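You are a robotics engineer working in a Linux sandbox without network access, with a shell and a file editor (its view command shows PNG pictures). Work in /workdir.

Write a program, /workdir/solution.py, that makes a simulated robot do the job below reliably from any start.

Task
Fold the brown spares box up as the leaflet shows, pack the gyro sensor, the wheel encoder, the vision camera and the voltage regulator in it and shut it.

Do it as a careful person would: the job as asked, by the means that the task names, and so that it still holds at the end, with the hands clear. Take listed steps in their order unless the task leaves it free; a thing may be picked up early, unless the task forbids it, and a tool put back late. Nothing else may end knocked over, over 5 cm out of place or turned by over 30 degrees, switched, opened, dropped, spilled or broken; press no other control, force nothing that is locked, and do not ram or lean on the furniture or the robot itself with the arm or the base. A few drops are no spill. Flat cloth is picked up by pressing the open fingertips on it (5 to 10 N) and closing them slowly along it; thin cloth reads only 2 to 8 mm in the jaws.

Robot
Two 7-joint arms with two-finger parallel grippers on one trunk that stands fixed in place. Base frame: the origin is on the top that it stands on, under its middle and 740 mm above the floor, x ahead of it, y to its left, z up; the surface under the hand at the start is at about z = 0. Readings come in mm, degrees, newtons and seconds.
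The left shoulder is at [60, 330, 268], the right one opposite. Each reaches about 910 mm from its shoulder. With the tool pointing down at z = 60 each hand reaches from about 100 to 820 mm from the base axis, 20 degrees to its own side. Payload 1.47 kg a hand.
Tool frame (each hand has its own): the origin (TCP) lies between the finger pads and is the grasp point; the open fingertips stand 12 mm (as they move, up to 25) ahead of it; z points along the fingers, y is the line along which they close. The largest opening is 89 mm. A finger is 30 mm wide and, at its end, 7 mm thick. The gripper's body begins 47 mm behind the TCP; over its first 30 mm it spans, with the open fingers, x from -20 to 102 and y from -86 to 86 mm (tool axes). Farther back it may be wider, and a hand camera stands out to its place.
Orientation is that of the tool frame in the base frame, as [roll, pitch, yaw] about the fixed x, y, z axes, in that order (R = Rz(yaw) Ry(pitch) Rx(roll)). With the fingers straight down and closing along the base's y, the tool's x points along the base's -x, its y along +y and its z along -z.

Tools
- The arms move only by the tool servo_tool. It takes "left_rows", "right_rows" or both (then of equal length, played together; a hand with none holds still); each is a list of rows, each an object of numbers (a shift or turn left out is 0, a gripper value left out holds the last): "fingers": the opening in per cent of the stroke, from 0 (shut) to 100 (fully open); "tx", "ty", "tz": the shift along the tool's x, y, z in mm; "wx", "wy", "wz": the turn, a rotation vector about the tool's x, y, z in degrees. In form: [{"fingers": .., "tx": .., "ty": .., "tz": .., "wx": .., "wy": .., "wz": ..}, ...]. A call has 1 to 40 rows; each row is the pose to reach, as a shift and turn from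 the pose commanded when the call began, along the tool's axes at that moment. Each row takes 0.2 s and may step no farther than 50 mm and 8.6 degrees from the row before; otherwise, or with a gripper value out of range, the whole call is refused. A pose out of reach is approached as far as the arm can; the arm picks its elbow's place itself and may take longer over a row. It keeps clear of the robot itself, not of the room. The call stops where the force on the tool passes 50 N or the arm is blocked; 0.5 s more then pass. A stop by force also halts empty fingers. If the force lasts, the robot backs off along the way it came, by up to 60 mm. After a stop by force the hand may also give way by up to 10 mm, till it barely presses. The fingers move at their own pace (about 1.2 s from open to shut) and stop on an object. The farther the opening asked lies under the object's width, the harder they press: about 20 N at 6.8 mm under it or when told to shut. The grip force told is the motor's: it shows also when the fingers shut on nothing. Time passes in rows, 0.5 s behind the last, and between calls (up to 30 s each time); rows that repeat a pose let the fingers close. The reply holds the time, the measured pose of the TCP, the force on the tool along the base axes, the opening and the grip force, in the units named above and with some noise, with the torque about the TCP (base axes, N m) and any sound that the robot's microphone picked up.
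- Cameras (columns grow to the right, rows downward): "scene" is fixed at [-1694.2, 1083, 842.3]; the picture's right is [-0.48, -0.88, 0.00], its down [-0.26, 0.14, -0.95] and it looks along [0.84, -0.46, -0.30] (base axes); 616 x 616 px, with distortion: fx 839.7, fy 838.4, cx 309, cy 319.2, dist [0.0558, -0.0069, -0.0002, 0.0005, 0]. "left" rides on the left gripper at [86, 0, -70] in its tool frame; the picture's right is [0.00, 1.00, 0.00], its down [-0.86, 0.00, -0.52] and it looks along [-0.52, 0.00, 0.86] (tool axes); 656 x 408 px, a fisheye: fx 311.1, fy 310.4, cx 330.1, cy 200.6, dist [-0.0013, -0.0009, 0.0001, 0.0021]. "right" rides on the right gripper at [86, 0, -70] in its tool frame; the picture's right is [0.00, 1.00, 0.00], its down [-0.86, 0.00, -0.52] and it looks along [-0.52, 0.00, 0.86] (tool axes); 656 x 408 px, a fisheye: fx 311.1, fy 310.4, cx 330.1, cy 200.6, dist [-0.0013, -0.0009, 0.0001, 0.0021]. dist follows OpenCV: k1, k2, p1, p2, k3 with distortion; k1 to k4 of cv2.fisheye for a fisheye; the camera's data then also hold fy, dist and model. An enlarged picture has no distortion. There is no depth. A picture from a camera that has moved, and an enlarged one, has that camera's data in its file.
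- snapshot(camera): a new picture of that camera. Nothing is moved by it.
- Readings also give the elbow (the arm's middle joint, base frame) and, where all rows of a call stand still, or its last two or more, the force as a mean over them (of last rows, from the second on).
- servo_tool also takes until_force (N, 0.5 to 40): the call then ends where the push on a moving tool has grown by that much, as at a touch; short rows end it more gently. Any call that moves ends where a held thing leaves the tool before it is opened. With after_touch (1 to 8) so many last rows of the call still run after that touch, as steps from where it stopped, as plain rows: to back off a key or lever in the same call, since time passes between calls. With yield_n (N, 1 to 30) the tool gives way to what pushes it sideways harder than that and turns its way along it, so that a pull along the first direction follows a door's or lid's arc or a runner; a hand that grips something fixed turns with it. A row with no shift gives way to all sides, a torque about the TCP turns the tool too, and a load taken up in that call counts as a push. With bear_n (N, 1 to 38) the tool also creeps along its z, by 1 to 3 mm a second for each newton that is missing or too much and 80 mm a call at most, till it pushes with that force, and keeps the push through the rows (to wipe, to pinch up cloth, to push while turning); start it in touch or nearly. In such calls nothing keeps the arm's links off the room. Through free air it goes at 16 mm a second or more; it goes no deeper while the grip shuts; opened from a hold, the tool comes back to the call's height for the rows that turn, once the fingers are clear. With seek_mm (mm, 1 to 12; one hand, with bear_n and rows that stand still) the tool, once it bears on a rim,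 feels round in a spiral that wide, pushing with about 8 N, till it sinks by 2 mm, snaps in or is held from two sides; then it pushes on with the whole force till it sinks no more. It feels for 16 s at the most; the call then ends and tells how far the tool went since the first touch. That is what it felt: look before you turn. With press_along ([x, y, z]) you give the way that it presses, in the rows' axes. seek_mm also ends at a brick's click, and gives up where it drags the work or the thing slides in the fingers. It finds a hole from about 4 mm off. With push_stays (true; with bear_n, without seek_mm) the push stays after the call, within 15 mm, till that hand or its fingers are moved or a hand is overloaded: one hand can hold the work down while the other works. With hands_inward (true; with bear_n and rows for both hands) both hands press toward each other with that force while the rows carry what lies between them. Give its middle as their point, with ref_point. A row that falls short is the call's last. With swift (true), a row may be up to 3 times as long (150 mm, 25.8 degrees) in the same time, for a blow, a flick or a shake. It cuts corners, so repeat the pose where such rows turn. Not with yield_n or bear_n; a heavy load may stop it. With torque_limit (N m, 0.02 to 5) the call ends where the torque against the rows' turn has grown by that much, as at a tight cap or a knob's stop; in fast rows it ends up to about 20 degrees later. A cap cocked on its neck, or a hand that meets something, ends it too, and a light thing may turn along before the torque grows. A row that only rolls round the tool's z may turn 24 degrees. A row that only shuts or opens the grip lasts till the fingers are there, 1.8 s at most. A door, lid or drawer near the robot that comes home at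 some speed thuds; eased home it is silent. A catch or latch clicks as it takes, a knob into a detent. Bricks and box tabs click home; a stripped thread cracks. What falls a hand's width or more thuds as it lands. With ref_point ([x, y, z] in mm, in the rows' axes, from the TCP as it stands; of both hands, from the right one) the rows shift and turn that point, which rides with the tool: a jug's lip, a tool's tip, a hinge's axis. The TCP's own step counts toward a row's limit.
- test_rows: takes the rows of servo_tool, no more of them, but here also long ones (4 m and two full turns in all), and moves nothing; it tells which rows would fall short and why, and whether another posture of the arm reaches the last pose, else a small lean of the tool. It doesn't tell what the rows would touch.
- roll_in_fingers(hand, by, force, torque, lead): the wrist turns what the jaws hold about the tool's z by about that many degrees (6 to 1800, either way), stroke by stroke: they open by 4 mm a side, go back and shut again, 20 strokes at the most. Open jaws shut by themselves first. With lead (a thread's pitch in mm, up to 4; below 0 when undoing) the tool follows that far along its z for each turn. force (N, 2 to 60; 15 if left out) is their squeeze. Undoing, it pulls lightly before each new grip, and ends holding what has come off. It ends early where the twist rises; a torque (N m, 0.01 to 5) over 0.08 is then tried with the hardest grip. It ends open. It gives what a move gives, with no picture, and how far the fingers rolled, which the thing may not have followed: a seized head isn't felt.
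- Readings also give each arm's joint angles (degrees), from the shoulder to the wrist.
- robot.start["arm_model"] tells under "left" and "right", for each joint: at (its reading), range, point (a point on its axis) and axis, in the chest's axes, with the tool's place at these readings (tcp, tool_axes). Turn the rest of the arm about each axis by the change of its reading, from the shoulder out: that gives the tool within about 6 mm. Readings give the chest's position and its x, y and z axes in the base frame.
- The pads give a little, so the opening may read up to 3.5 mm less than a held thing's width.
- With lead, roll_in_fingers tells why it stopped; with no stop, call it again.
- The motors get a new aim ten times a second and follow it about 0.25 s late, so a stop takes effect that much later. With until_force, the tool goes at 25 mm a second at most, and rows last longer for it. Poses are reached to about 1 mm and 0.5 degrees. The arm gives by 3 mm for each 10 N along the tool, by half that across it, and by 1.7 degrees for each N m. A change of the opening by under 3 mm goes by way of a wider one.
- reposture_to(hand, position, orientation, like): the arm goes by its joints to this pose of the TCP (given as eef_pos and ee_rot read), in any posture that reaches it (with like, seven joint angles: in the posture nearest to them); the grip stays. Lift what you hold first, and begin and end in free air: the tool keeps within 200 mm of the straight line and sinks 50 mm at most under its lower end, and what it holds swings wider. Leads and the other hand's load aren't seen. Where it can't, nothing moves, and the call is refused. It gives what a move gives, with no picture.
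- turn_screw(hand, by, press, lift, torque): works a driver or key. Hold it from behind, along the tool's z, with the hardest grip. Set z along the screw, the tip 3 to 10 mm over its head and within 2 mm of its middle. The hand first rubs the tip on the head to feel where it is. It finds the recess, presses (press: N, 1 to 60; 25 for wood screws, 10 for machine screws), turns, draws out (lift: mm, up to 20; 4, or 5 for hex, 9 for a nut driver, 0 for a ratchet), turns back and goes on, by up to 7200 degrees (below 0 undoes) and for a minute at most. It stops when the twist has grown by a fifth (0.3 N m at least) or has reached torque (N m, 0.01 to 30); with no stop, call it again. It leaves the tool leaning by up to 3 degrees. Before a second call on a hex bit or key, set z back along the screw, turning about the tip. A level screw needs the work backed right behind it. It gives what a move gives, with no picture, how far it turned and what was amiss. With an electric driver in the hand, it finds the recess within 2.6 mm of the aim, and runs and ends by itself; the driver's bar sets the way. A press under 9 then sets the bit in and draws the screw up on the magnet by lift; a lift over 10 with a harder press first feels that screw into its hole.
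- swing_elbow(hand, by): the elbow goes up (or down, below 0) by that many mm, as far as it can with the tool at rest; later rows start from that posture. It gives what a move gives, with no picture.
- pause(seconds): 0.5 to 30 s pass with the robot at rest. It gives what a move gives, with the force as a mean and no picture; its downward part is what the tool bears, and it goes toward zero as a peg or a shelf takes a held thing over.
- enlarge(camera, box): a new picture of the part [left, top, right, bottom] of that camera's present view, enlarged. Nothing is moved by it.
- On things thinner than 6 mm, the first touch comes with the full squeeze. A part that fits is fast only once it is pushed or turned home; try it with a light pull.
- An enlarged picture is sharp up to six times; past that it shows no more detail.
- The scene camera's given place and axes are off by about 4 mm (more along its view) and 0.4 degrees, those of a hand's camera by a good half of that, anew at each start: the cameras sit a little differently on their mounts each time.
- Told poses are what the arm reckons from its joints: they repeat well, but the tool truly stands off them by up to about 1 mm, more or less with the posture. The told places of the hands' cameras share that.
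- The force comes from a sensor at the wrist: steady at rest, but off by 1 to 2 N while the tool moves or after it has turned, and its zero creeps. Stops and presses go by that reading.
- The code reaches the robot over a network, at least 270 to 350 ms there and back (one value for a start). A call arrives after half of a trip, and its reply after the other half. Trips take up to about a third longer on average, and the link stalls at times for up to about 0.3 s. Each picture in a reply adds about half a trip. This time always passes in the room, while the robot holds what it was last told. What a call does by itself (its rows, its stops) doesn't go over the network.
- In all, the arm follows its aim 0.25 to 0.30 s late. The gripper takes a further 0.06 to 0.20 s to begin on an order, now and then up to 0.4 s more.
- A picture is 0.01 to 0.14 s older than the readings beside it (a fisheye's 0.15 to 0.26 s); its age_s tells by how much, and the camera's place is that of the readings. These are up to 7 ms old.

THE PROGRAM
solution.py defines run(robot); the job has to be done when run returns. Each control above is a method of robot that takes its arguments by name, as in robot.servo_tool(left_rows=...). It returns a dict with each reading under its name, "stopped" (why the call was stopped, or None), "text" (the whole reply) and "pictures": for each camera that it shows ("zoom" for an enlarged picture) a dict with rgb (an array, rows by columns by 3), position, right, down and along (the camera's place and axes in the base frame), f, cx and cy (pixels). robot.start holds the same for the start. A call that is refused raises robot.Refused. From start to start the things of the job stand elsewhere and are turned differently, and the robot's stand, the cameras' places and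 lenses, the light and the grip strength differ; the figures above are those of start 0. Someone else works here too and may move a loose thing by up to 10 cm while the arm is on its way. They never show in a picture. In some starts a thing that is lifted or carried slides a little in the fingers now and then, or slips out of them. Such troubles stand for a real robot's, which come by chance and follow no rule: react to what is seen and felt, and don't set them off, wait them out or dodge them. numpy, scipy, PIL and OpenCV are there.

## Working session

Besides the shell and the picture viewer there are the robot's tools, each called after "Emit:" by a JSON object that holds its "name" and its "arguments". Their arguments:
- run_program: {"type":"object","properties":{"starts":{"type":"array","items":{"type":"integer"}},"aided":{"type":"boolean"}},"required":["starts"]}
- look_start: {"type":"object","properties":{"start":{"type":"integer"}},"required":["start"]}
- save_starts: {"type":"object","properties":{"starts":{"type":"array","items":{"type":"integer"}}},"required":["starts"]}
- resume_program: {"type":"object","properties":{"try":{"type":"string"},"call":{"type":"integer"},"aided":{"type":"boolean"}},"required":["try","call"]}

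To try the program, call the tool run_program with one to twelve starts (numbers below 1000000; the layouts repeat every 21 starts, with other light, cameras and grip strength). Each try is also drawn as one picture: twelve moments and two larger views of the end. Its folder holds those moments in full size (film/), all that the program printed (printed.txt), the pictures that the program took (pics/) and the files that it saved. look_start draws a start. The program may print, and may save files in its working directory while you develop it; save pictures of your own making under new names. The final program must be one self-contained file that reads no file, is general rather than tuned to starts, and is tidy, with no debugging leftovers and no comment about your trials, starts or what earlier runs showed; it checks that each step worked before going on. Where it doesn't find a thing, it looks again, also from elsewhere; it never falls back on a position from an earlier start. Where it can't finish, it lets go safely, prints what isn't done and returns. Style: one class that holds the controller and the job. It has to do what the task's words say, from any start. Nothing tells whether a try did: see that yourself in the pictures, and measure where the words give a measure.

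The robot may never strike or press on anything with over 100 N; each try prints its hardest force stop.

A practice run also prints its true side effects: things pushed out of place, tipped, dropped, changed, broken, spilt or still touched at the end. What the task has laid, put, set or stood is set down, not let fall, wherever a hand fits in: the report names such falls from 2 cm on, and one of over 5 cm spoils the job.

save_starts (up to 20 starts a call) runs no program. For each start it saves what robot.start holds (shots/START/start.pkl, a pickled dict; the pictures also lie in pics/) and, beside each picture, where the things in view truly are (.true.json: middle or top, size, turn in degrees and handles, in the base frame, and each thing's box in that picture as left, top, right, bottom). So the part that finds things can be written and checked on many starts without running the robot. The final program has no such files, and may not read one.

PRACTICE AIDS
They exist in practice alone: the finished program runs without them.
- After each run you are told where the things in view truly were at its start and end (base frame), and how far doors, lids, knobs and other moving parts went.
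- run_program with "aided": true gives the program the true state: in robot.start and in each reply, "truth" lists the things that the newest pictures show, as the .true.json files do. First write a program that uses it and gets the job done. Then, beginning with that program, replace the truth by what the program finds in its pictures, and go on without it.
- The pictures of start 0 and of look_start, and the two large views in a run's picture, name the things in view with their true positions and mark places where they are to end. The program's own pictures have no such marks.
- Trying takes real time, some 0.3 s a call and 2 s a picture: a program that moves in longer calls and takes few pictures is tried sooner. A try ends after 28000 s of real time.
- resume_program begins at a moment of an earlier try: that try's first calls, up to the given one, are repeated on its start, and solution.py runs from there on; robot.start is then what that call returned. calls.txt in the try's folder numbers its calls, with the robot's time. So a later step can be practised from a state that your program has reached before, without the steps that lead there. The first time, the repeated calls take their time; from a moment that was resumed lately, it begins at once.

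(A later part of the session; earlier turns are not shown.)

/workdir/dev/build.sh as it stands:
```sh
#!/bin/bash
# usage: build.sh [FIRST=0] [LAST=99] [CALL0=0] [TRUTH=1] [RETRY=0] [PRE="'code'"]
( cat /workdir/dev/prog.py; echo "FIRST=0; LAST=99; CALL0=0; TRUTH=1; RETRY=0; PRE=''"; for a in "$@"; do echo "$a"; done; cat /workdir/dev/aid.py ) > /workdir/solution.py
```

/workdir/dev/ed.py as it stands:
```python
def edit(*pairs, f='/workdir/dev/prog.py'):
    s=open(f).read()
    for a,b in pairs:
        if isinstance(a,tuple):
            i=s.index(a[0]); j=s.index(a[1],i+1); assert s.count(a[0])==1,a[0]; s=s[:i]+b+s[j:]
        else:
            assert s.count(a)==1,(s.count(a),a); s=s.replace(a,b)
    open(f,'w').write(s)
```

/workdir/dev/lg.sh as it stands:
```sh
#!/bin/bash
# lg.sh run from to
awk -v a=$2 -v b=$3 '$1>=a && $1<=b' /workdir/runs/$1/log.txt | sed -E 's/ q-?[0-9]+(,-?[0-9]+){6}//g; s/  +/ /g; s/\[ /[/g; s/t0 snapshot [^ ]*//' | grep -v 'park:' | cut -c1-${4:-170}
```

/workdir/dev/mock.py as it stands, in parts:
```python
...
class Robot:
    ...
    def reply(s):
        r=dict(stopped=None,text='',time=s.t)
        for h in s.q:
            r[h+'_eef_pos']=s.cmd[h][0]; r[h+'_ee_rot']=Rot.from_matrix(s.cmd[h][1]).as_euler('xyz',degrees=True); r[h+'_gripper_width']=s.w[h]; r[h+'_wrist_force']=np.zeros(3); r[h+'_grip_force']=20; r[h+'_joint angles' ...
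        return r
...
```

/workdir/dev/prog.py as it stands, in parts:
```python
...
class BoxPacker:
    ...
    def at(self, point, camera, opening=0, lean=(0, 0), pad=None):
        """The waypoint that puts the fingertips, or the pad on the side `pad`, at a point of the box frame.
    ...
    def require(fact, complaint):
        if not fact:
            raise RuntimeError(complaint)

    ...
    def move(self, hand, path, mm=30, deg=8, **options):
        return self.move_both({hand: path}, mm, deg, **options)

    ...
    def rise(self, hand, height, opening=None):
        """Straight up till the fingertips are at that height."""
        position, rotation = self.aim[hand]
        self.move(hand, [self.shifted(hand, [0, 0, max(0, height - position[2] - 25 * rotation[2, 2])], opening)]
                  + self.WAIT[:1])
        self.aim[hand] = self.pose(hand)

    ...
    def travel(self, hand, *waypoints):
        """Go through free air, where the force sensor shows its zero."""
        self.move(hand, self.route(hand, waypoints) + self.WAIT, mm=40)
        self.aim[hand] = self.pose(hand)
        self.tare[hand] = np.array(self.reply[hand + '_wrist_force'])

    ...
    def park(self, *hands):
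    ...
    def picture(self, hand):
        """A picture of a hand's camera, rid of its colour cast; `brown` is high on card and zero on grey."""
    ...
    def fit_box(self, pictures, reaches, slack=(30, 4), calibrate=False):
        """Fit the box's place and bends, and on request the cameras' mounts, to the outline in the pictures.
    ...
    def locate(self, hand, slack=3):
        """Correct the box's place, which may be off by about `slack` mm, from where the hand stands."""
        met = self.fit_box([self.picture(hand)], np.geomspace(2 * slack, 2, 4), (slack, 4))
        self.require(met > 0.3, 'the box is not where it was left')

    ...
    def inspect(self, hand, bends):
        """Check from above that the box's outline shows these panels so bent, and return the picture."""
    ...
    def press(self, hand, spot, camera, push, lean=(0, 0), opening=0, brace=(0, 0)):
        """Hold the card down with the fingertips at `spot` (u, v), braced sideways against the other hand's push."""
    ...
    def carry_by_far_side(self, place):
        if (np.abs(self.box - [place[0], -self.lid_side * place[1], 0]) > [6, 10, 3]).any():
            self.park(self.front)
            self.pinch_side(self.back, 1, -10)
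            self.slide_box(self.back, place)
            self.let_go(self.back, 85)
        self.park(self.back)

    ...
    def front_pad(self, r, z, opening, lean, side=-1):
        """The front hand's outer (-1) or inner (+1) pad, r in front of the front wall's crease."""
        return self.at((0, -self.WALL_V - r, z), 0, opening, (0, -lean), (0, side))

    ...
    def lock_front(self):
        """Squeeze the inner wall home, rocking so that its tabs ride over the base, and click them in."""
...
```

```bash
cd /workdir; sed -n 300,610p dev/prog.py
```

```text
        return panels

    def fold_model(self, bends):
        """For each panel, the matrix that takes its points from where they lie flat to where they stand."""
        frames = {None: np.eye(4)}
        for (name, (parent, crease, _)), angle in zip(self.panels.items(), bends):
            out, up = self.unit([*crease, 0]), np.array([0, 0, 1])
            frame = np.eye(4)
            frame[:3, :3] += ((cos(angle) - 1) * (np.outer(out, out) + np.outer(up, up))
                              + sin(angle) * (np.outer(up, out) - np.outer(out, up)))
            frame[:3, 3] = (np.eye(3) - frame[:3, :3]) @ [*crease, self.HALF_CARD]
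            frames[name] = frames[parent] @ frame
        return np.array([frames[name][:3] for name in self.panels])

    def picture(self, hand):
        """A picture of a hand's camera, rid of its colour cast; `brown` is high on card and zero on grey."""
        picture = dict(self.robot.snapshot(camera=hand)['pictures'][hand], hand=hand)
        rgb = picture['rgb'] + 2.0
        grey = self.greys.setdefault(hand, np.median((rgb / rgb[..., 1:2])[rgb[..., 1] > 50], axis=0))
        rgb /= grey
        return dict(picture, rgb=rgb, brown=rgb[..., 0] - rgb[..., 2], light=(rgb[..., 0] + rgb[..., 2]) / 2 + 8,
                    axes=np.array([picture['right'], picture['down'], picture['along']]))

    def eye(self, picture):
        return picture['position'] + self.mounts[picture['hand']][:3] @ picture['axes']

    def project(self, picture, points, mount=None):
        """The pixels (column, row) at which points of the base frame show."""
        mount = self.mounts[picture['hand']] if mount is None else mount
        local = (points - picture['position']) @ picture['axes'].T - mount[:3]
        local = local @ Rotation.from_rotvec(mount[3:], degrees=True).as_matrix()
        radius = np.linalg.norm(local[..., :2], axis=-1, keepdims=True) + 1e-9
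        angle = np.minimum(np.arctan2(radius, local[..., 2:]), 1.5)
        angle = angle * np.polyval([*picture['dist'][::-1], 1], angle ** 2)
        return local[..., :2] / radius * angle * [picture['f'], picture['fy']] + [picture['cx'], picture['cy']]

    @staticmethod
    def sample(image, pixels):
        return map_coordinates(image, [pixels[..., 1], pixels[..., 0]], order=1, cval=np.nan)

    def silhouette(self, picture):
        """Points on the box's outline as the camera should see it: their panels, their flat places, the way out."""
        frames, eye = self.fold_model(self.bends.values()), self.to_box(self.eye(picture))
        rows, solids = [], []
        for index, (_, _, outline) in enumerate(self.panels.values()):
            faces = np.array([[(*corner, z, 1) for corner in outline] for z in (0, 3)])
            solids.append(ConvexHull(np.vstack(faces) @ frames[index].T).equations)
            for start, end in zip(np.vstack(faces), np.vstack(np.roll(faces, 1, axis=1))):
                shares = np.linspace(0, 1, 2 + int(np.linalg.norm(end - start) / 4))[1:-1]
                rows += [(index, start + (end - start) * share, end - start) for share in shares]
        panel, flat, along = map(np.array, zip(*rows))
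        rays = np.einsum('nij,nj->ni', frames[panel], flat) - eye
        out = np.cross(rays, np.einsum('nij,nj->ni', frames[panel], along))
        out /= np.linalg.norm(out, axis=1, keepdims=True)
        beside = rays + np.reshape([0.1, 2, 5, -0.1, -2, -5], (2, 3, 1, 1)) * out
        free = np.ones((2, len(rays)), bool)
        for solid in solids:
            slope = beside @ solid[:, :3].T + 1e-9
            depth = -(solid @ [*eye, 1]) / slope
            hit = np.where(slope < 0, depth, 0).max(axis=-1) < np.where(slope > 0, depth, np.inf).min(axis=-1)
            free &= ~hit.any(axis=1)
        keep = free[0] != free[1]
        return panel[keep], flat[keep], np.where(free[0, :, None], out, -out)[keep]

    def find_edges(self, picture, reach):
        """Match the outline with steps from card to background, `reach` mm from it at most.

        Returns the matched points (panels, flat places, pixels, mm outward per pixel) and the panels of all points
        in plain view.
        """
        panel, flat, out = self.silhouette(picture)
        points = np.einsum('nij,nj->ni', self.fold_model(self.bends.values())[panel], flat)
        pixels = self.project(picture, self.to_base(points))
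        normal = self.project(picture, self.to_base(points + out)) - pixels
        scale = np.linalg.norm(normal, axis=1, keepdims=True) + 1e-9
        normal /= scale
        offsets = np.arange(-40, 40, 0.25)
        lines = pixels[:, None] + normal[:, None] * offsets[:, None]
        fall = -gaussian_filter1d(self.sample(picture['brown'], lines), 4, axis=1, order=1)
        fall = np.nan_to_num(fall) * np.exp(-(offsets / (reach * scale + 1)) ** 4)
        found = pixels + normal * offsets[fall.argmax(axis=1), None]
        brown, light = (self.sample(picture[layer], found + normal * [[[-3]], [[3]]]) for layer in ('brown', 'light'))
        tint = brown / light
        good = (tint[0] > self.CARD_TINT) & (tint[1] < 0.5 * tint[0]) & (light[1] > 0.35 * light[0])
        plain = self.sample(picture['light'], pixels + 3 * normal) > 0.4 * np.median(picture['light'][:250])
        return (panel[good], flat[good], found[good], (normal / scale)[good]), panel[plain | good]

    def fit_box(self, pictures, reaches, slack=(30, 4), calibrate=False):
        """Fit the box's place and bends, and on request the cameras' mounts, to the outline in the pictures.

        `slack` tells how far place and bends may be off. Returns the share of the outline that was met.
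        """
        count = 3 + len(self.bends)
        state = prior = np.r_[self.box, list(self.bends.values()), self.mounts['left'], self.mounts['right']]
        spread = np.r_[slack[0], slack[0], slack[0] / 2, [slack[1] * (name in self.loose) for name in self.bends],
                       np.tile(np.repeat([2.5, 0.3], 3), 2) * calibrate]
        free = spread > 0

        def misses(shift):
            trial = prior.copy()
            trial[free] += shift * spread[free]
            frames, mounts = self.fold_model(trial[3:count]), dict(zip(self.mounts, trial[count:].reshape(2, 6)))
            errors = []
            for picture, ((panel, flat, found, normal), _) in zip(pictures, edges):
                points = self.to_base(np.einsum('nij,nj->ni', frames[panel], flat), trial[:3])
                errors.append(((self.project(picture, points, mounts[picture['hand']]) - found) * normal).sum(axis=1))
            return np.concatenate(errors)

        def costs(shift):
            errors = misses(shift)
            return np.r_[errors / np.sqrt(1 + (3 * errors / reach) ** 2), shift]

        best = np.zeros(free.sum())
        for reach in reaches:
            edges = [self.find_edges(picture, reach) for picture in pictures]
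            best = least_squares(costs, best, max_nfev=12).x
            state = prior.copy()
            state[free] += best * spread[free]
            self.box, self.bends = state[:3], dict(zip(self.panels, state[3:count]))
            self.mounts = dict(zip(self.mounts, state[count:].reshape(2, 6)))
        return (np.abs(misses(best)) < 1.5).sum() / max(30, sum(len(shown) for _, shown in edges))

    def search_box(self, pictures, lid_sides):
        """Find the box roughly, anywhere before the robot: where its outline has card inside and none outside."""
        grid = np.mgrid[0:330:10, -300:301:10, 0:1].reshape(3, -1).T
        panel, flat, out = self.silhouette(dict(pictures[0], position=self.to_base([0, 0, 3000])))
        points = np.einsum('nij,nj->ni', self.fold_model(self.bends.values())[panel], flat)
        probes = (points + out * [[[-12]], [[12]]])[:, ::5]
        masks = [1.0 * (picture['brown'] > self.CARD_TINT * picture['light']) for picture in pictures]
        trials = []
        for self.lid_side in lid_sides:
            for yaw in range(-35, 36, 5):
                places, score = self.to_base(probes, (0, 0, yaw))[:, None] + grid[:, None], 0
                for picture, mask in zip(pictures, masks):
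                    inside, outside = self.sample(mask, self.project(picture, places))
                    score = score + np.nansum(inside - outside, axis=1)
                trials.append((score.max(), self.lid_side, *grid[score.argmax(), :2], yaw))
        _, self.lid_side, *box = max(trials)
        self.box = np.array(box, float)

    def locate(self, hand, slack=3):
        """Correct the box's place, which may be off by about `slack` mm, from where the hand stands."""
        met = self.fit_box([self.picture(hand)], np.geomspace(2 * slack, 2, 4), (slack, 4))
        self.require(met > 0.3, 'the box is not where it was left')

    def above_box(self, hand):
        """The waypoint from which a hand's camera shows the whole box."""
        height = max(200, self.on_lid(self.bends['back wall'], self.bends['lid'], 190)[1] + 105)
        position = np.array([np.clip(self.box[0] + 40, 185, 255), self.box[1] + 30 * self.lid_side, height])
        return position, self.parking(hand)[1], 89

    def inspect(self, hand, bends):
        """Check from above that the box's outline shows these panels so bent, and return the picture."""
        self.bends.update(bends)
        self.loose.update(bends)
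        self.travel(hand, self.above_box(hand))
        picture = self.picture(hand)
        self.require(self.fit_box([picture], (12, 6, 3, 2), (8, 8)) > 0.4, 'the box does not look as it should')
        (met, *_), shown = self.find_edges(picture, 3)
        bent = np.array([name in bends for name in self.panels])
        self.require(bent[met].sum() > 0.6 * bent[shown].sum() - 6, 'the fold does not look as it should')
        return picture

    def gauge(self, picture, name):
        """The bend at which a panel's free edges lie best on edges in the picture, also before other card."""
        _, crease, outline = self.panels[name]
        rim = np.vstack([np.linspace(start, end, int(np.linalg.norm(end - start)))
                         for start, end in zip(np.array(outline), np.roll(outline, 1, axis=0))])
        rim = [(*point, self.HALF_CARD, 1) for point in rim if (point - crease) @ self.unit(crease) > 12]
        contrast, index = gaussian_gradient_magnitude(np.log(picture['light']), 1), list(self.panels).index(name)

        def match(angle):
            points = rim @ self.fold_model({**self.bends, name: angle}.values())[index].T
            return np.log(np.nan_to_num(self.sample(contrast, self.project(picture, self.to_base(points)))) + 0.01).sum()

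        return max(range(-30, 120), key=match)

    def find_box(self, lid_sides):
        """Look for the box from both hands' parking places, and then from nearer."""
        pictures = [self.picture(hand) for hand in self.SHOULDERS]
        for hand in self.SHOULDERS:
            self.search_box(pictures, lid_sides)
            if self.fit_box(pictures, (20, 10, 5, 3)) > 0.4:
                return
            position, rotation, _ = self.parking(hand)
            self.travel(hand, (position * [0.8, 0.35, 1.1], rotation, 89))
            pictures.append(self.picture(hand))
            self.park(hand)
        self.search_box(pictures, lid_sides)
        self.require(self.fit_box(pictures, (20, 10, 5, 3)) > 0.3, 'the box is nowhere to be seen')

    def survey(self):
        """Find the blank, and look at it from three sides with each camera to learn how these sit on the hands."""
        for hand in ('right', 'left'):
            self.reposture(hand, self.parking(hand))
        self.find_box((-1, 1))
        self.front, self.back = ('left', 'right')[::-self.lid_side]
        pictures = []
        for hand in (self.back, self.front):
            for heading, height in ((0, 200), (90, 130), (180, 170)):
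                camera = self.box_axes((0, 0, 0)) @ [cos(heading), sin(heading) * sin(self.away(hand)), 0]
                position = np.array([200, 130 * np.sign(self.box[1]), height])
                self.travel(hand, (position, self.tool_axes([0, 0, -1], camera), 89))
                pictures.append(self.picture(hand))
            self.park(hand)
        self.require(self.fit_box(pictures, (12, 6, 3, 2), calibrate=True) > 0.5, 'the views of the blank disagree')

    # ------------------------------------------------------------------ seeing the parts

    def on_level(self, picture, pixels, height):
        """The (x, y) of the points at that height which show at these pixels."""
        offset = (pixels - [picture['cx'], picture['cy']]) / [picture['f'], picture['fy']]
        radius = np.linalg.norm(offset, axis=1, keepdims=True) + 1e-9
        angle = radius / np.polyval([*picture['dist'][::-1], 1], radius ** 2)
        mount = Rotation.from_rotvec(self.mounts[picture['hand']][3:], degrees=True)
        rays, eye = mount.apply(np.c_[offset / radius * np.sin(angle), np.cos(angle)]) @ picture['axes'], self.eye(picture)
        return eye[:2] + rays[:, :2] * (height - eye[2]) / np.minimum(rays[:, 2:], -0.05)

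    def in_box(self, place):
        return (np.abs(self.to_box([*place[:2], 0])[:2]) < [75, 65]).all()

    def measure_part(self, picture, name, outline):
        """How far a patch of colour is from the part's size, and its place: x, y, the height it rests at, yaw."""
        length, width, height = self.PARTS[name]
        around = outline + 0.5 * (outline - outline.mean(axis=0))
        on_brown = np.mean(self.sample(picture['brown'] / picture['light'], around) > self.CARD_TINT) > 0.4
        floor = 3 if self.in_box(self.on_level(picture, outline, 12).mean(axis=0)) else 9 * on_brown
        middle, sides, yaw = cv2.minAreaRect(np.float32(self.on_level(picture, outline, floor + height / 2)))
        sight = [*middle, floor + height / 2] - self.eye(picture)
        sides = sides - (height - 7) * np.abs(sight[:2] / sight[2] @ [[cos(yaw), -sin(yaw)], [sin(yaw), cos(yaw)]])
        yaw += 90 * (sides[1] > sides[0])
        if name == 'wheel encoder':
            length, turns = width, np.arange(0, 360, 5)
            plugs = np.c_[middle + 25 * np.c_[cos(turns), sin(turns)], np.full(len(turns), floor + 10)]
            shade = np.nan_to_num(self.sample(picture['rgb'][..., 0], self.project(picture, plugs)), nan=255)
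            yaw = turns[gaussian_filter1d(shade, 2, mode='wrap').argmin()]
            middle += 3 * np.array([cos(yaw), sin(yaw)])
        misfit = np.abs(np.sort(sides) - [width, length]).max()
        return misfit if self.unit(sight)[2] < -cos(55) else np.inf, np.array([*middle, floor, yaw])

    def spot_part(self, picture, name):
        """The misfit and the place of the patch in a picture that is most like this part."""
        smooth = cv2.GaussianBlur(np.float32(picture['rgb']), (3, 3), 0)
        hue, saturation, value = cv2.split(cv2.cvtColor(smooth, cv2.COLOR_RGB2HSV))
        low, high, least = self.COLOURS[name]
        mask = np.uint8((low < hue) & (hue < high) & (saturation > least) & (value > 25))
        mask = cv2.morphologyEx(mask, cv2.MORPH_OPEN, np.ones((3, 3), np.uint8))
        fits = [self.measure_part(picture, name, cv2.convexHull(outline)[:, 0])
                for outline in cv2.findContours(mask, cv2.RETR_EXTERNAL, cv2.CHAIN_APPROX_SIMPLE)[0]
                if cv2.contourArea(outline) > 200]
        return min(fits, key=lambda fit: fit[0], default=(np.inf, None))

    def see_parts(self, hand):
        """Note the places of the parts that a hand's camera shows whole and lying flat; return the picture."""
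        picture = self.picture(hand)
        for name in self.PARTS:
            misfit, place = self.spot_part(picture, name)
            if misfit < 6:
                self.parts[name] = place
        return picture

    def make_out(self, pictures, name):
        """Note a part's place even if it has tumbled or is half hidden. Returns whether it shows at all."""
        misfit, place = min((self.spot_part(picture, name) for picture in pictures), key=lambda fit: fit[0])
        if misfit < 22:
            self.parts[name] = place
        return misfit < 22

    # ------------------------------------------------------------------ holding and moving the box

    def press(self, hand, spot, camera, push, lean=(0, 0), opening=0, brace=(0, 0)):
        """Hold the card down with the fingertips at `spot` (u, v), braced sideways against the other hand's push."""
        self.move(hand, [self.at((*spot, z), camera, opening, lean) for z in (60, 6)])
        inward = self.unit([*(self.SHOULDERS[hand] - self.aim[hand][0][:2]), 0]) @ self.box_axes()
        zero = np.clip(self.tare[hand][2], -5, 5)
        self.move(hand, self.WAIT * 2, bear_n=8 + zero, push_stays=True)
        bearing = dict(mm=2, bear_n=push + zero, push_stays=True)
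        self.move(hand, [self.shifted(hand, inward * push / 4)] + self.WAIT, **bearing)
        if any(brace):
            missing = (self.force(hand)[:2] + brace) / 2.2
            self.move(hand, [self.shifted(hand, [*missing, 0])] + self.WAIT, **bearing)
        self.require(self.force(hand)[2] > push / 2, 'the holding hand does not bear on the card')

    def pinch(self, hand, spot, camera, thickness, height, lean=(0, 0)):
        """Grip an upright wall from above at `spot` (u, v)."""
        self.travel(hand, self.at((*spot, 85), camera, 32, lean))
        self.locate(hand)
        over = [self.at((*spot, z), camera, opening, lean) for z, opening in ((62, 32), (height, 32), (height, 0))]
        self.move(hand, over[:1] * 2 + over[1:] + self.WAIT, mm=15)
        self.require(abs(self.width(hand) - thickness) < 2.2, 'the wall is not between the fingers')

    def pinch_side(self, hand, side, v):
        self.pinch(hand, (side * (self.SIDE_U - 2), v), self.away(hand), 3, 27, (-side * 5, 0))

    def let_go(self, hand, height=75):
        self.move(hand, [(None, None, 26)] + self.WAIT[:2])
        self.rise(hand, height)

    def slide_box(self, hand, place):
        """Slide the box, by the wall that the hand grips, to a working place."""
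        position, rotation = self.aim[hand]
        grip, turned = self.to_box(position), self.box_axes().T @ rotation
        self.box = np.array([place[0], -self.lid_side * place[1], 0.0])
        self.move(hand, [(self.to_base(grip), self.box_axes() @ turned, 0)] + self.WAIT[:1], mm=12, deg=2)

    def carry_by_far_side(self, place):
        if (np.abs(self.box - [place[0], -self.lid_side * place[1], 0]) > [6, 10, 3]).any():
            self.park(self.front)
            self.pinch_side(self.back, 1, -10)
            self.slide_box(self.back, place)
            self.let_go(self.back, 85)
```

```bash
cd /workdir; sed -n 610,915p dev/prog.py
```

```text
            self.let_go(self.back, 85)
        self.park(self.back)

    def far_and_near_hand(self):
        return ('left', 'right') if self.box[1] < 0 else ('right', 'left')

    def drag_blank(self):
        """Draw the flat blank to the first working place; it follows the fingertips two thirds of their way."""
        hand, flank = self.far_and_near_hand()[0], np.sign(self.box[1])
        for _ in range(12):
            way = np.abs(self.FAR_SIDE_PLACE) * [1, flank] - self.box[:2]
            if (np.abs(way) < [7, 16]).all():
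                return self.park(hand)
            stroke = 1.5 * way / max(1, *np.abs(way) / 70)
            spot = np.clip(self.to_box([*([175, flank * 115] - stroke / 2), 0])[:2], [-60, -150], [110, 200])
            self.travel(hand, self.at((*spot, 130), 0))
            self.locate(hand)
            self.press(hand, spot, 0, 11)
            self.move(hand, [(self.aim[hand][0] + [*stroke, 0], None, None)] + self.WAIT[:1], mm=6)
            self.box = self.box + [*stroke / 1.5, 0]
            self.travel(hand, self.shifted(hand, [0, 0, 60]), self.above_box(hand))
            self.locate(hand, 18)
        raise RuntimeError('the blank does not follow the fingers')

    # ------------------------------------------------------------------ the tray

    def lift_edge(self, hand, hinge, out, length, camera, angle, radius):
        """Catch the edge of a flat panel on a pad and bend it up, so that it stays off the table.

        Returns by how much the edge lay farther out than reckoned.
        """
        out = np.array(out)

        def pad(r, z):
            return self.at((*(hinge + out * r), z), camera, 40, out * 6, out)

        def arc(start, end):
            return [pad(edge - np.interp(a, [0, 12], [edge - length + depth, 11]) + radius * (cos(a) - 1),
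                        radius * sin(a)) for a in range(start, end + 1, 6)] + self.WAIT[:2]

        for _ in range(3):
            self.move(hand, [pad(length + r, z) for r, z in ((6, 40), (6, 8), (6, 2), (6, -3), (6, -3), (1, -3))])
            for depth in (4, 6, 8, 10):
                self.move(hand, [pad(length - depth, -1 - 0.62 * depth)] + self.WAIT[:2])
                if self.force(hand)[:2] @ out > 8:
                    break
            edge = (self.pad_place(hand, out)[:2] - hinge) @ out
            self.move(hand, arc(0, 24))
            if self.force(hand)[:2] @ out > 3:
                self.move(hand, arc(24, angle))
                return edge + 0.5 - length
        raise RuntimeError('the edge slips off the finger')

    def fold_side(self, side):
        """Fold the far (+1) or near (-1) side up; card springs back, so it is bent nearly flat inward."""
        if side > 0:
            self.drag_blank()
        else:
            self.carry_by_far_side(self.NEAR_SIDE_PLACE)
        word, (far, near) = self.WORDS[side], self.far_and_near_hand()
        hand, holder = (near, far) if side > 0 else (far, near)
        out, camera, length, inward = np.array([side, 0]), self.away(hand), self.SIDE, sin(self.away(near))
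        hinge = np.array([side * self.SIDE_U, inward * (20 if side > 0 else 3)])
        spot = (-side * 52, self.to_box([self.box[0] - side * 52, np.sign(self.box[1]) * (130 - 4 * side), 0])[1])

        def pad(r, z, opening, lean=9):
            return self.at((*(hinge + out * r), z), camera, opening, out * lean, out)

        def bent(angle, r=length - 8):
            return pad(r * cos(angle) + 1.5 * sin(angle), 1.5 + r * sin(angle) - 1.5 * cos(angle), 16,
                       np.interp(angle, [80, 140], [9, 15]))

        opening = 60 if self.bends[word + ' side'] else 30
        hovers = {hand: pad(length + 6, 70, opening + 10, 6), holder: self.at((*spot, 70), self.away(holder), 0, -out * 11)}
        self.travel(near, hovers[near])
        self.travel(far, self.at((-70, inward * 50, 120), self.away(far)), hovers[far])
        self.locate(holder)
        self.press(holder, spot, self.away(holder), 33, -out * 11, brace=out * 5)
        self.locate(hand)
        if not self.bends[word + ' side']:
            hinge = hinge + out * self.lift_edge(hand, hinge, out, length, camera, 24, length)
        under = [pad(length + r, z, opening) for r, z in ((5, 22), (5, 2), (5, 2), (-3, 2), (-8, 2), (-8, 2))]
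        arc = [pad(length * cos(a) - 8 + a / 20, length * sin(a) - 4 - a / 16, opening if a < 60 else 16)
               for a in range(14, 81, 6)]
        self.move(hand, under + arc, mm=8)
        top = 160
        for _ in range(5):
            self.move(hand, [bent(a) for a in np.linspace(95, top, 6)] + self.WAIT * 2, mm=14)
            self.require(3 < np.linalg.norm(self.force(hand)) < 25, 'the side does not bend under the finger')
            self.bends[word + ' side'] = 80
            place = self.pad_place(hand, out)
            top = min(175, top + 147 - self.heading([(place[:2] - hinge) @ out, place[2] - self.HALF_CARD]))
            self.move(hand, [bent(a) for a in (140, 125, 110, 90, 70)], mm=14)
        self.rise(hand, 75)
        self.park(self.front, self.back)
        self.inspect(self.back, {word + ' side': 86, word + ' front ear': -12, word + ' back ear': -12})

    def fold_ear(self, side, end):
        """Swing the front (-1) or back (+1) ear of a side inward, pushing low down with the outer pad."""
        hand, holder = (self.back, self.front) if end > 0 else (self.front, self.back)
        spot, aside, lean = ((-side * 42, -52), 90 + side * 25, (0, -5)) if end > 0 else ((75, 165), 70, (5, 0))
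        camera, out, radius = self.away(hand), np.array([side, 0]), 39 if end > 0 else 45
        hinge = np.array([side * self.SIDE_U, end * self.EAR_V])
        finger = np.array([(side * thick, half * wide) for wide, thick in ((15, 0), (15, 6), (8, 11))
                           for half in (1, -1)])

        def astride(v, z, lean=0):
            return self.at((hinge[0], end * v, z), camera, 30, (0, -end * lean))

        def turned(angle):
            along = np.array([-side * sin(angle), end * cos(angle)])
            normal = np.array([side * cos(angle), end * sin(angle)])
            weights = np.exp(-finger @ normal / 1.5)
            corner = weights @ finger / weights.sum()
            lever = radius - np.interp(angle, [0, 70], [26, 0])
            point = hinge + lever * along + self.HALF_CARD * normal - corner
            lean = np.interp(angle, [15, 45], [8, 0])
            opening = np.interp(angle, [80, 110], [28, 22])
            return self.at((*point, 7 + lean / 4), camera, opening, out * 1.5 - along * lean, out)

        self.park(holder)
        self.pinch_side(hand, side, end * 45)
        self.slide_box(hand, self.EAR_PLACES[side, end])
        self.travel(holder, self.at((*spot, 85), aside, 0, lean))
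        self.press(holder, spot, aside, 16, lean)
        self.move(hand, [astride(45, 27), astride(45, 27), astride(65, 9, 4), astride(100, 9, 8)]
                  + [turned(a) for a in np.linspace(12, 162, 16)] + self.WAIT, mm=12)
        self.move(hand, [turned(a) for a in np.linspace(162, 70, 6)], mm=20)
        self.rise(hand, 75)
        if end > 0:
            nudge = ((12, 70), (12, 36), (-5, 36), (-5, 36), (12, 36))
            self.move(hand, [self.at((hinge[0] + side * r, 55, z), camera, 36, pad=out) for r, z in nudge], mm=12)
            self.rise(hand, 75)
        self.park(holder)
        name = self.WORDS[side] + (' back ear' if end > 0 else ' front ear')
        self.bends[name] = self.gauge(self.inspect(hand, {name: 89}), name)
        self.loose.remove(name)
        self.require(self.bends[name] > 75, 'the ear has sprung back')

    def front_pad(self, r, z, opening, lean, side=-1):
        """The front hand's outer (-1) or inner (+1) pad, r in front of the front wall's crease."""
        return self.at((0, -self.WALL_V - r, z), 0, opening, (0, -lean), (0, side))

    def front_arc(self, start, end):
        """The outer pad's way that swings the front strip up."""
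        angles = np.arange(start, end + 1, 6)
        return [self.front_pad(r * cos(a), r * sin(a), 30, 20)
                for a, r in zip(angles, np.maximum(72, self.STRIP - 9 - 0.6 * angles))]

    def hold_for_front(self, place, spot):
        self.carry_by_far_side(place)
        self.travel(self.front, self.front_pad(self.STRIP + 25, 110, 40, 6))
        self.travel(self.back, self.at((*spot, 75), 30, 0, (5, 6)))
        self.locate(self.back)
        self.press(self.back, spot, 30, 33, (5, 6), brace=(0, -5))
        self.locate(self.front)

    def ease_front_strip(self):
        """Bend the front strip off the table, so that it passes over what lies in front of the box."""
        self.hold_for_front(self.EAR_PLACES[-1, -1], (45, 0))
        self.lift_edge(self.front, np.array([0, -self.WALL_V]), (0, -1), self.STRIP, 0, 48, 58)
        under = [self.front_pad(self.STRIP + r, z, 30, 20) for r, z in ((7, 44), (7, 2), (7, 2), (-3, 2), (-9, 2))]
        self.move(self.front, under + self.front_arc(0, 78) + self.front_arc(30, 72)[::-1]
                  + [self.front_pad(110, 40, 30, 20), self.front_pad(130, 90, 30, 0)], mm=12)
        self.park(self.front)
        self.rise(self.back, 110)
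        self.inspect(self.back, {'front wall': 21, 'wall top': 11, 'inner wall': 10})
        self.require(self.bends['front wall'] > 10, 'the front strip has sprung back')

    def fold_front(self):
        """Raise the front wall and roll the inner wall over the ears."""
        hand = self.front

        def inner(*places):
            return [self.front_pad(r, z, opening, lean, 1) for r, z, opening, lean in places]

        self.hold_for_front(self.FRONT_PLACE, (45, 45))
        self.move(hand, [self.front_pad(135, 70, 30, 10), self.front_pad(125, 15, 30, 20)], mm=20)
        self.move(hand, self.front_arc(12, 102), mm=10)
        self.move(hand, [self.front_pad(30, 75, 50, 20), self.front_pad(70, 70, 50, 15),
                         self.front_pad(75, 110, 50, 10)]
                  + inner((90, 110, 0, 10), (90, 110, 0, 10), (90, 64, 0, 10)), mm=20)
        self.move(hand, inner(*[(r, z, 0, 10) for r, z in (
            (58, 64), (43, 69), (19, 75), (-9, 74), (-22, 68), (-31, 59))]), mm=10)
        self.move(hand, inner(*[(-31, 59, opening, 9) for opening in range(5, 51, 5)]))
        self.move(hand, inner((-38, 47, 50, 10), (-37, 40, 44, 10), (-36, 35, 38, 10), (-33, 29, 34.5, 10)), mm=4)
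        self.move(hand, inner((-29, 23, 30.5, 8), (-25.5, 20, 27, 6), (-22, 17.5, 23.5, 4), (-22, 8, 23.5, 0))
                  + self.WAIT, mm=6)
        self.lock_front()
        self.rise(hand, 110)
        self.park(self.back)
        self.bends.update(dict.fromkeys(self.loose, 89.3))
        self.inspect(hand, self.LOCKED)
        self.bends.update(dict.fromkeys(self.loose, 89.3) | self.LOCKED)
        self.loose.clear()

    def lock_front(self):
        """Squeeze the inner wall home, rocking so that its tabs ride over the base, and click them in."""
        hand = self.front
        for _ in range(12):
            width = self.width(hand)
            if width < 10.5:
                break
            opening = width - 14 if width > 18 else 0
            self.move(hand, [self.at((0, width / 2 - 86, z), 0, opening, (0, -lean))
                             for z, lean in ((10, -1), (13, 5), (13, 5), (11, 0))] + self.WAIT, mm=2, deg=1.5)
        self.require(7.5 < self.width(hand) < 10.5, 'the inner wall did not come home')
        self.let_go(hand, 70)
        for u in (0, 45, -35):
            self.move(hand, [self.at((u, -75, 70), 0)] + self.WAIT)
            self.move(hand, [self.at((u, -75, 43), 0)] + self.WAIT, mm=3)
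            self.rise(hand, 70)
            if self.clicks > 1:
                return
        raise RuntimeError('the tabs did not click home')

    # ------------------------------------------------------------------ the lid

    def hold_front_wall(self, place):
        """Grip the front wall, unless it is held already, and slide the box by it to a working place."""
        if self.pose(self.front)[0][2] > 70:
            self.pinch(self.front, (0, -78), 0, 9.7, 20)
        self.slide_box(self.front, place)

    def raise_lid(self):
        """Tip the tray to get a finger under the lid, swing the lid up and draw the back wall up by it."""
        hand, u = self.back, 50

        def pad(v, z, lean=0, opening=40):
            return self.at((u, v, z), 0, opening, (0, lean), (0, 1))

        def tray(tilt):
            return self.at((0, -83 + 5 * cos(tilt) - 20 * sin(tilt), 5 * sin(tilt) + 20 * cos(tilt)), 0, 0, (0, -tilt))

        def grip(wall, crease, opening=0, along=120):
            return self.at((u, *self.on_lid(wall, crease, along)), 0, opening, (0, 90 - wall - crease))

        self.hold_front_wall(self.LID_PLACE)
        self.travel(hand, pad(335, 80, 35))
        self.move(self.front, [tray(7)])
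        self.move(hand, [pad(335, 2, 35), pad(305, 2, 35)] + self.WAIT, mm=10)
        self.move(self.front, [tray(0)])
        arc = [pad(*self.on_lid(0, a, 174 - a / 20, 1.5), np.interp(a, [20, 75], [35, 0])) for a in range(5, 86, 5)]
        self.move(hand, arc + [pad(120, 178), pad(126, 178, 0, 12)] + self.WAIT + [pad(126, 160, 0, 12)], mm=20)
        self.move(hand, [grip(20, 70, 12, 140), grip(5, 85, 12, 130), grip(2, 88, 12)] + self.WAIT
                  + [grip(2, 88)] + self.WAIT, mm=8)
        self.require(1.5 < self.width(hand) < 6, 'the lid is not between the fingers')
        self.move(hand, [grip(4, 100)] + self.WAIT + [grip(4 + 96 * k, 100 - 98 * k) for k in np.linspace(0, 1, 14)]
                  + self.WAIT, mm=8)
        self.move(hand, [grip(100 - 64 * k, 2 + 52 * k) for k in np.linspace(0, 1, 8)] + [grip(36, 54, 14)]
                  + self.WAIT + [grip(38, 52, 14, 124), grip(38, 52, 14, 170), grip(38, 52, 40, 212)], mm=12)
        self.inspect(hand, {'back wall': 40, 'lid': 47})

    def fold_wing(self, side):
        """Grip a wing of the upright lid from above and roll it round its crease, far past square."""
        hand = self.back
        v, z = self.on_lid(39, 51, 119)

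        def grip(angle, opening=0, above=0):
            point = (side * (self.WING_U + 41 * cos(angle)), v - 41 * sin(angle), z + above)
            return self.at(point, -90 + side * (90 - angle), opening)

        name = self.WORDS[side] + ' wing'
        rest = self.bends[name]
        self.hold_front_wall(self.WING_PLACES[side])
        self.travel(hand, grip(rest, 70, 92))
        self.locate(hand)
        self.move(hand, [grip(rest, 70, 90), grip(rest, 70, 5), grip(rest, 14, 5)] + self.WAIT
                  + [grip(rest, 14), grip(rest)] + self.WAIT)
        self.require(1.5 < self.width(hand) < 6, 'the wing is not between the fingers')
        for start, end in ((rest, 70), (70, 70), (70, 70), (70, 95)):
            self.move(hand, [grip(a) for a in np.arange(163, start, -7.9)[::-1]] + self.WAIT * 2
                      + [grip(a) for a in np.linspace(163, end, 13)])
            self.bends[name] = 80
        self.require(self.width(hand) > 1.5, 'the wing slipped out of the fingers')
        self.move(hand, [grip(95, 35)] + self.WAIT + [grip(90, 35), grip(90, 35, 92)])
        self.inspect(hand, {name: 89, 'flap': -26})

    def fold_lid_flap(self):
        """Grip the flap and carry the lid back while the hand tips forward, which bends the flap's crease."""
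        hand = self.back

        def grip(slope, tilt, opening=0, along=16):
            v, z = self.on_lid(40, slope - 40, self.LID)
            return self.at((40, v - along * sin(tilt), z + along * cos(tilt)), 0, opening, (0, -tilt))

        self.hold_front_wall(self.WING_PLACES[-1])
        self.travel(hand, grip(85, -20, 80, 65))
        self.move(hand, [grip(85, -20, 80), grip(88, -20)] + self.WAIT * 2)
        self.require(1.5 < self.width(hand) < 6, 'the flap is not between the fingers')
        self.move(hand, [grip(88 - 73 * k, 75 * k - 20) for k in np.linspace(0, 1, 14)] + self.WAIT)
        for _ in range(2):
            self.move(hand, [grip(15 + 20 * k, 55 - 50 * k) for k in np.r_[0:1:8j, 1:0:8j]] + self.WAIT)
            self.reply = self.robot.swing_elbow(hand=hand, by=20)
        self.require(self.width(hand) > 1.5, 'the flap slipped out of the fingers')
        self.move(hand, [grip(15 + 20 * k, 55 - 30 * k) for k in np.linspace(0, 1, 8)] + [grip(35, 25, 50)]
                  + self.WAIT + [grip(35, 25, 50, 70)])
        self.park(hand)
        self.inspect(hand, {'back wall': 13, 'lid': 31, 'flap': 68})
        self.park(hand)

    def shut_lid(self):
        """Bring the lid over from behind so that the wings run inside, and tuck the flap in."""
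        hand, u = self.back, 62

        def behind(v, z, opening=0, pad=None):
```

```bash
cd /workdir; tail -22 solution.py | cut -c1-220; ls runs | tail -12; dev/lg.sh $(ls runs | grep ^076) 0 999 200
```

```text
            if b is not None: j.box = b; break
        exec(PRE)
    try: j.work()
    except SystemExit: pass
def test(s):
    def T(c='left'): print(s.robot.n, s.brief(s.robot.snapshot(camera=c)))
    h='left'
    def A():
        o={}
        for c in ('right',):
            for t in s.robot.snapshot(camera=c)['truth']:
                if 'now' in t and ('wall' in t['name']) and 'back' not in t['name']: o[''.join(w[0] for w in t['name'][17:].split())]=t['now']
        print(s.robot.n,s.width(h),s.reply['left_grip_force'],s.force(h),s.pad_place(h,(0,1)),s.clicks,o)
    def g(z,o,l=0): return s.at((0,-79.3,z),0,o,(0,l))
    s.park('right'); A()
    for l in (6,12,18):
        s.move(h,[s.at((0,-79.3-19*np.tan(np.radians(l)),10),0,0,(0,l))]+s.WAIT,mm=2,deg=1.5); A()
    s.move(h,[(None,None,32)]+s.WAIT); A()
    s.move(h,[g(12,32)]); s.rise(h,70); A()
    s.move(h,[s.at((0,-75,70),0)]+s.WAIT); s.move(h,[s.at((0,-75,43),0)]+s.WAIT,mm=3); A()
    s.rise(h,90); A()
BoxPacker.steps=lambda s:[('s',None),('t',lambda:test(s))]
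072_start101
072_start107
072_start110
072_start113
073_start126
073_start129
073_start131
073_start133
073_start136
074_start136
075_start136
076_start136
224  box [202. -122. 2.] y180 t0 IW=112 FW=90 WT=68 LBE=89 LFE=90 LS=88 RBE=91 RS=88
227  right box [202. -124. 2.] y179 t0
228 t574 test:1298 l [0.7 -76.4 14.8] F[0.5 0. 6.8] w10.1 g27
229  right box [202. -123. 4.] y180 t2 IW=110 WT=70 BW=2
230 t577 test:1298 l [1. -77.9 15.5] F[-0.4 -0.5 8.5] w13.7 g27
231  right box [202. -123. 5.] y179 t2 IW=108 WT=72
232 t580 test:1298 l [0.6 -79.5 15.6] F[-0.8 -1. 9.6] w17.2 g28
233  right box [202. -124. 5.] y180 t2 IW=105 WT=75
234 t583 test:1299 l [0.9 -79.4 15.6] F[0.5 -0.1 0.7] w32.3 g0
235  right box [202. -123. 2.] y179 t0 BW=-0
236 t586 test:1300 l [-0.4 -77.4 12.9] F[0.4 -0.3 0.9] w32.3 g0
237 t587 rise:217/test:1300 l [-0.2 -78. 71.1] F[0.3 -0.2 1.1] w32.3 g0
238  right box [202. -123. 2.] y179 t0
239 t589 test:1301 l [-0.1 -74.6 70.3] F[0.4 -0.3 1.1] w0.0 g21
240 t593 test:1301 l [-0. -73.1 50.7] F[-2.6 -5.3 17.4] w0.0 g22 ['heard: click, click']
241  right box [203. -123. 2.] y179 t0 WT=80 IW=99
242 t595 rise:217/test:1302 l [-0.1 -74.6 90.1] F[0.4 -0.6 0.9] w0.0 g20
243  right box [203. -123. 2.] y179 t0
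244  box [203. -123. 2.] y179 t0
```

```bash
cd /workdir; for r in 073_start126 073_start136; do echo $r; grep -n 'fold_front' runs/$r/log.txt | head -1; a=$(grep 'fold_front' runs/$r/log.txt | head -1 | cut -d' ' -f1); dev/lg.sh $r $((a+8)) $((a+42)) 150; done
```

```text
073_start126
224:198 t498  pinch:585/pinch_side:592/carry_by_far_side:608/hold_for_front:760/fold_front:786 r [ 89.8 -10.4  85.2] F[ 0.2  0.5 -0.3] w31.7 g0 q16,0,38,139,-5,38,-31
206 t519 hold_for_front:761/fold_front:786 l [-0. -185.8 110.9] F[2.4 -2. -4.1] w40.0 g0
207 t522 hold_for_front:762/fold_front:786 r [44. 45.7 75.2] F[0.3 0.7 0. ] w0.0 g22
208  right box [203. -123. 2.] y180 t0
208 FIT met 0.71 err [-0.9 0.9 -0.3] 
209 t525 press:572/hold_for_front:764/fold_front:786 r [44.8 43.7 6.2] F[0.1 0.2 -0.3] w0.0 g23
210 t528 press:575/hold_for_front:764/fold_front:786 r [44.9 44. 3.8] F[-2.5 1.7 7.9] w0.0 g22
211 t530 press:577/hold_for_front:764/fold_front:786 r [45.1 43.8 3. ] F[-0.8 2.3 35.7] w0.0 g22
212 t532 press:580/hold_for_front:764/fold_front:786 r [45.2 43.8 3. ] F[2.4 4.8 32.3] w0.0 g22
213  left box [203. -123. 1.] y180 t0
213 FIT met 0.83 err [-0.5 -1.1 -0.2] 
214 t535 fold_front:787 l [0.8 -192.9 20.6] F[2.4 -2.7 -4.1] w30.1 g0
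215 t540 fold_front:788 l [0.7 -51.9 77.7] F[1.9 -3.8 -1. ] w30.1 g0
216 t543 fold_front:789 l [0.7 -171.8 64.3] F[2.9 -1.9 -4.2] w0.0 g21
217 t547 fold_front:792 l [1.3 -49.9 60.8] F[2.7 -5. -1.2] w0.0 g22
218 t550 fold_front:794 l [0.6 -73.4 56.1] F[2.7 -2.8 -1.5] w50.0 g0
219 t553 fold_front:795 l [1.2 -66.1 30. ] F[2.2 -8.1 4.2] w36.4 g3
220 t556 fold_front:796 l [2.1 -71.6 12.8] F[2.7 -7.6 4.9] w25.6 g6
221 t560 lock_front:814/fold_front:798 l [1.6 -75.1 12.8] F[4.1 -9. 2.4] w18.7 g20
222 t563 lock_front:814/fold_front:798 l [1.5 -79.5 12.8] F[3.2 -11.4 4.4] w9.2 g15
223 t566 let_go:595/lock_front:817/fold_front:798 l [1.5 -79.6 12.9] F[2.8 -1.9 -4. ] w25.6 g0
224 t568 rise:217/let_go:596/lock_front:817/fold_front:798 l [0.6 -76.8 70.3] F[3.2 -1.9 -4.1] w25.6 g0
225 t569 lock_front:819/fold_front:798 l [-0.3 -74.9 70.3] F[3.1 -1.9 -4.2] w0.0 g22
226 t572 lock_front:820/fold_front:798 l [-0. -73.1 49. ] F[0.1 -3.8 7.3] w0.0 g23 ['heard: click, click']
227 t574 rise:217/lock_front:821/fold_front:798 l [-0.5 -75.2 69.8] F[3. -1.8 -4.2] w0.0 g23
228 t575 rise:217/fold_front:799 l [-0.4 -74.8 109.9] F[2.8 -2. -4.3] w0.0 g23
231 t582 inspect:455/fold_front:802 l [40.6 30.1 175.2] F[3. -1.7 -4.3] w88.4 g0
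232  left box [199. -123. 2.] y-180 t0 LS=89 WT=82 IW=97 FW=89 RS=89 RFE=90
232 FIT met 0.93 err [-1.2 -0.6 0.2] 
233  box [199. -123. 2.] y-180 t0
234 t587 pinch:585/hold_front_wall:831/raise_lid:847 l [0.3 -79. 85.3] F[2.8 -1.8 -4. ] w31.7 g0
235  left box [199. -123. 2.] y-180 t0
235 FIT met 0.80 err [-0.7 -0.5 -0. ] 
236 t592 pinch:588/hold_front_wall:831/raise_lid:847 l [-0.4 -77.2 19.6] F[3.1 -1.9 -4.2] w9.5 g28
237 t596 slide_box:603/hold_front_wall:832/raise_lid:847 l [-0.5 -77.3 19.4] F[3.3 -1.8 -4.2] w9.5 g28
238 t598 raise_lid:848 r [49.5 318.7 91.1] F[0.6 0.8 -0.5] w40.0 g0
239 t599 raise_lid:849 l [0.2 -79.7 20. ] F[3. -2.1 -3.9] w9.5 g28
240 t603 raise_lid:850 r [50.8 289. 13.4] F[0.1 3.5 3.8] w40.0 g0
073_start136
224:198 t497  pinch:585/pinch_side:592/carry_by_far_side:608/hold_for_front:760/fold_front:786 r [89.9 -9.8 85.8] F[-0.9  0.3 -1.2] w31.9 g0 q14,-1,40,140,-4,37,-31
206 t518 hold_for_front:761/fold_front:786 l [-0.5 -186.6 111.5] F[0.1 0. 0.9] w39.9 g0
207 t521 hold_for_front:762/fold_front:786 r [44.3 45.1 75.3] F[-1.5 0.7 -1.8] w0.0 g22
208  right box [203. -123. 2.] y180 t0
208 FIT met 0.69 err [-1.9 1.5 -0.2] inner wall 11/17 wall top 13/6
209 t525 press:572/hold_for_front:764/fold_front:786 r [45. 44.3 6.4] F[-1.1 0.4 -2. ] w0.0 g22
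210 t527 press:575/hold_for_front:764/fold_front:786 r [45.7 44.2 3.7] F[-1.7 2.2 4.6] w0.0 g22
211 t529 press:577/hold_for_front:764/fold_front:786 r [45.6 44.1 3. ] F[-2.5 1. 33.6] w0.0 g22
212 t531 press:580/hold_for_front:764/fold_front:786 r [45.7 44. 3. ] F[0.9 5.1 30.8] w0.0 g22
213  left box [203. -123. 1.] y180 t0
213 FIT met 0.80 err [-1.3 -3.2 -0.3] inner wall 11/17 wall top 14/6
214 t535 fold_front:787 l [-0.7 -194.5 20. ] F[-1.5 -3.2 2.5] w30.0 g0
215 t540 fold_front:788 l [0.6 -53.2 75.9] F[0.3 -5.1 2. ] w30.4 g2
216 t543 fold_front:789 l [0.3 -170.9 64.5] F[0.3 -0.4 0.9] w0.0 g22
217 t547 fold_front:792 l [0.7 -50. 60.8] F[0.5 -3. 4. ] w0.0 g22
218 t550 fold_front:794 l [0.5 -71.2 56.9] F[0.1 1.3 4.7] w50.0 g2
219 t553 fold_front:795 l [1.1 -63.7 28.3] F[-0. -1.7 4.8] w43.3 g4
220 t556 fold_front:796 l [0.9 -72.5 10. ] F[1. -6.1 6.1] w25.6 g5
221 t559 lock_front:814/fold_front:798 l [0.3 -78.3 10.1] F[1.4 -1.4 1.2] w13.7 g6 STOP stopped in row 9 (left hand): the held thing left the tool; th
222 t561 lock_front:814/fold_front:798 l [0.2 -78.4 9.7] F[0.2 -9.4 3.4] w13.7 g8
223 t565 lock_front:814/fold_front:798 l [0.4 -81.3 9.9] F[1.3 -3. -0.2] w9.2 g28
224 t567 let_go:595/lock_front:817/fold_front:798 l [0.3 -79.4 11.5] F[0.5 1.3 2.6] w26.5 g1
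225 t569 rise:217/let_go:596/lock_front:817/fold_front:798 l [-0.3 -80.1 69.5] F[0.2 -0.4 0.6] w26.0 g0
226 t570 lock_front:819/fold_front:798 l [0.8 -74.1 70.3] F[0.9 -0.1 1.1] w0.0 g21
227 t574 lock_front:820/fold_front:798 l [0.2 -72.7 50.1] F[-2.1 -2.6 15.8] w0.0 g22
228 t575 rise:217/lock_front:821/fold_front:798 l [0.3 -74.7 70.6] F[0.8 -0.2 1. ] w0.0 g21
229 t577 lock_front:819/fold_front:798 l [45.1 -75. 70.3] F[0.4 -0.2 0.8] w0.0 g21
230 t580 lock_front:820/fold_front:798 l [45.4 -72.8 49.9] F[-3. -3. 14.9] w0.0 g22
231 t582 rise:217/lock_front:821/fold_front:798 l [44.7 -74.7 69.3] F[0.3 -0.3 0.6] w0.0 g21
232 t584 lock_front:819/fold_front:798 l [-34.2 -74.9 71. ] F[0.8 -0.4 0.8] w0.0 g21
233 t587 lock_front:820/fold_front:798 l [-34.9 -72.4 50. ] F[-1.9 -2.1 15.8] w0.0 g22
234 t588 rise:217/lock_front:821/fold_front:798 l [-34.5 -75.3 70.6] F[0.3 -0.1 0.9] w0.0 g21
234 TROUBLE the tabs did not click home
235 t591 withdraw:1156/stand_clear:1159 l [-34.5 -75.4 126.1] F[0.5 -0.2 1. ] w0.0 g22 r [41.1 47.6 45.5] F[-1.2 0.6 -2.2] w0.0 g22
236 t593 stand_clear:1161 l [-34.7 -75.5 125.7] F[0.4 -0.4 0.6] w0.0 g21 r [40.9 47.4 110.1] F[-1. 0.5 -1.9] w0.0 g23
```

```bash
cd /workdir/dev; cat > /tmp/e.py <<'EOF'
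from ed import edit
edit(("""        met = self.fit_box([self.picture(hand)], np.geomspace(2 * slack, 2, 4), (slack, 4))""",
"""        met = self.fit_box([self.picture(hand)], np.geomspace(max(6, 2 * slack), 2, 4), (slack, 4))"""),
("""        self.carry_by_far_side(place)
        self.travel(self.front, self.front_pad(self.STRIP + 25, 110, 40, 6))
        self.travel(self.back, self.at((*spot, 75), 30, 0, (5, 6)))
        self.locate(self.back)
        self.press(self.back, spot, 30, 33, (5, 6), brace=(0, -5))
        self.locate(self.front)
""","""        self.carry_by_far_side(place)
        self.inspect(self.front, {})
        self.travel(self.front, self.front_pad(self.STRIP + 25, 110, 40, 6))
        self.travel(self.back, self.at((*spot, 75), 30, 0, (5, 6)))
        self.locate(self.back, 0.2)
        self.press(self.back, spot, 30, 33, (5, 6), brace=(0, -5))
"""),
("""        self.lock_front()
        self.rise(hand, 110)
        self.park(self.back)
""","""        self.lock_front()
"""),
(("    def lock_front(self):","    # ------------------------------------------------------------------ the lid"),
'''    def lock_front(self):
        """Squeeze the inner wall home, rocking so that its tabs ride over the base, and click them in.

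        Leaning the grip inward shears the inner wall down, so that the tabs catch in their slots before it opens.
        """
        hand = self.front
        for _ in range(12):
            width = self.width(hand)
            if width < 10.5 and self.gripping(hand):
                break
            opening = width - 14 if width > 18 else 0
            self.move(hand, [self.at((0, width / 2 - 86, z), 0, opening, (0, -lean))
                             for z, lean in ((10, -1), (13, 5), (13, 5), (11, 0))] + self.WAIT, mm=2, deg=1.5)
        self.require(7.5 < self.width(hand) < 10.5, 'the inner wall did not come home')
        self.park(self.back)
        self.move(hand, [self.at((0, -79.3 - lean / 3, 10), 0, 0, (0, lean)) for lean in (0, 7, 14, 21)] + self.WAIT,
                  mm=2, deg=1.5)
        self.move(hand, [(None, None, 34)] + self.WAIT + [self.at((0, -79.3, z), 0, 34) for z in (12, 70)])
        for u in (0, 45, -35):
            self.move(hand, [self.at((u, -75, 70), 0)] + self.WAIT)
            self.move(hand, [self.at((u, -75, 43), 0)] + self.WAIT, mm=3)
            self.rise(hand, 70)
            if self.clicks > 1:
                return
        raise RuntimeError('the tabs did not click home')

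'''),
("""    def force(self, hand):
""","""    def gripping(self, hand):
        return self.reply[hand + '_grip_force'] > 8

    def force(self, hand):
"""),
("""        if self.reply[hand + '_grip_force'] < 8:
""","""        if not self.gripping(hand):
"""))
EOF
python3 - < /tmp/e.py; ./build.sh TRUTH=0 RETRY=1; nproc; python3 -c "
for s in (136,140,141,142,143,144,145,146,147,148): print(s,s%21)"; for s in 101 107 110 113 126 129 131 133 136; do echo -n "$((s%21)) "; done
```

```text
2
136 10
140 14
141 15
142 16
143 17
144 18
145 19
146 20
147 0
148 1
17 2 5 8 0 3 5 7 10 
```

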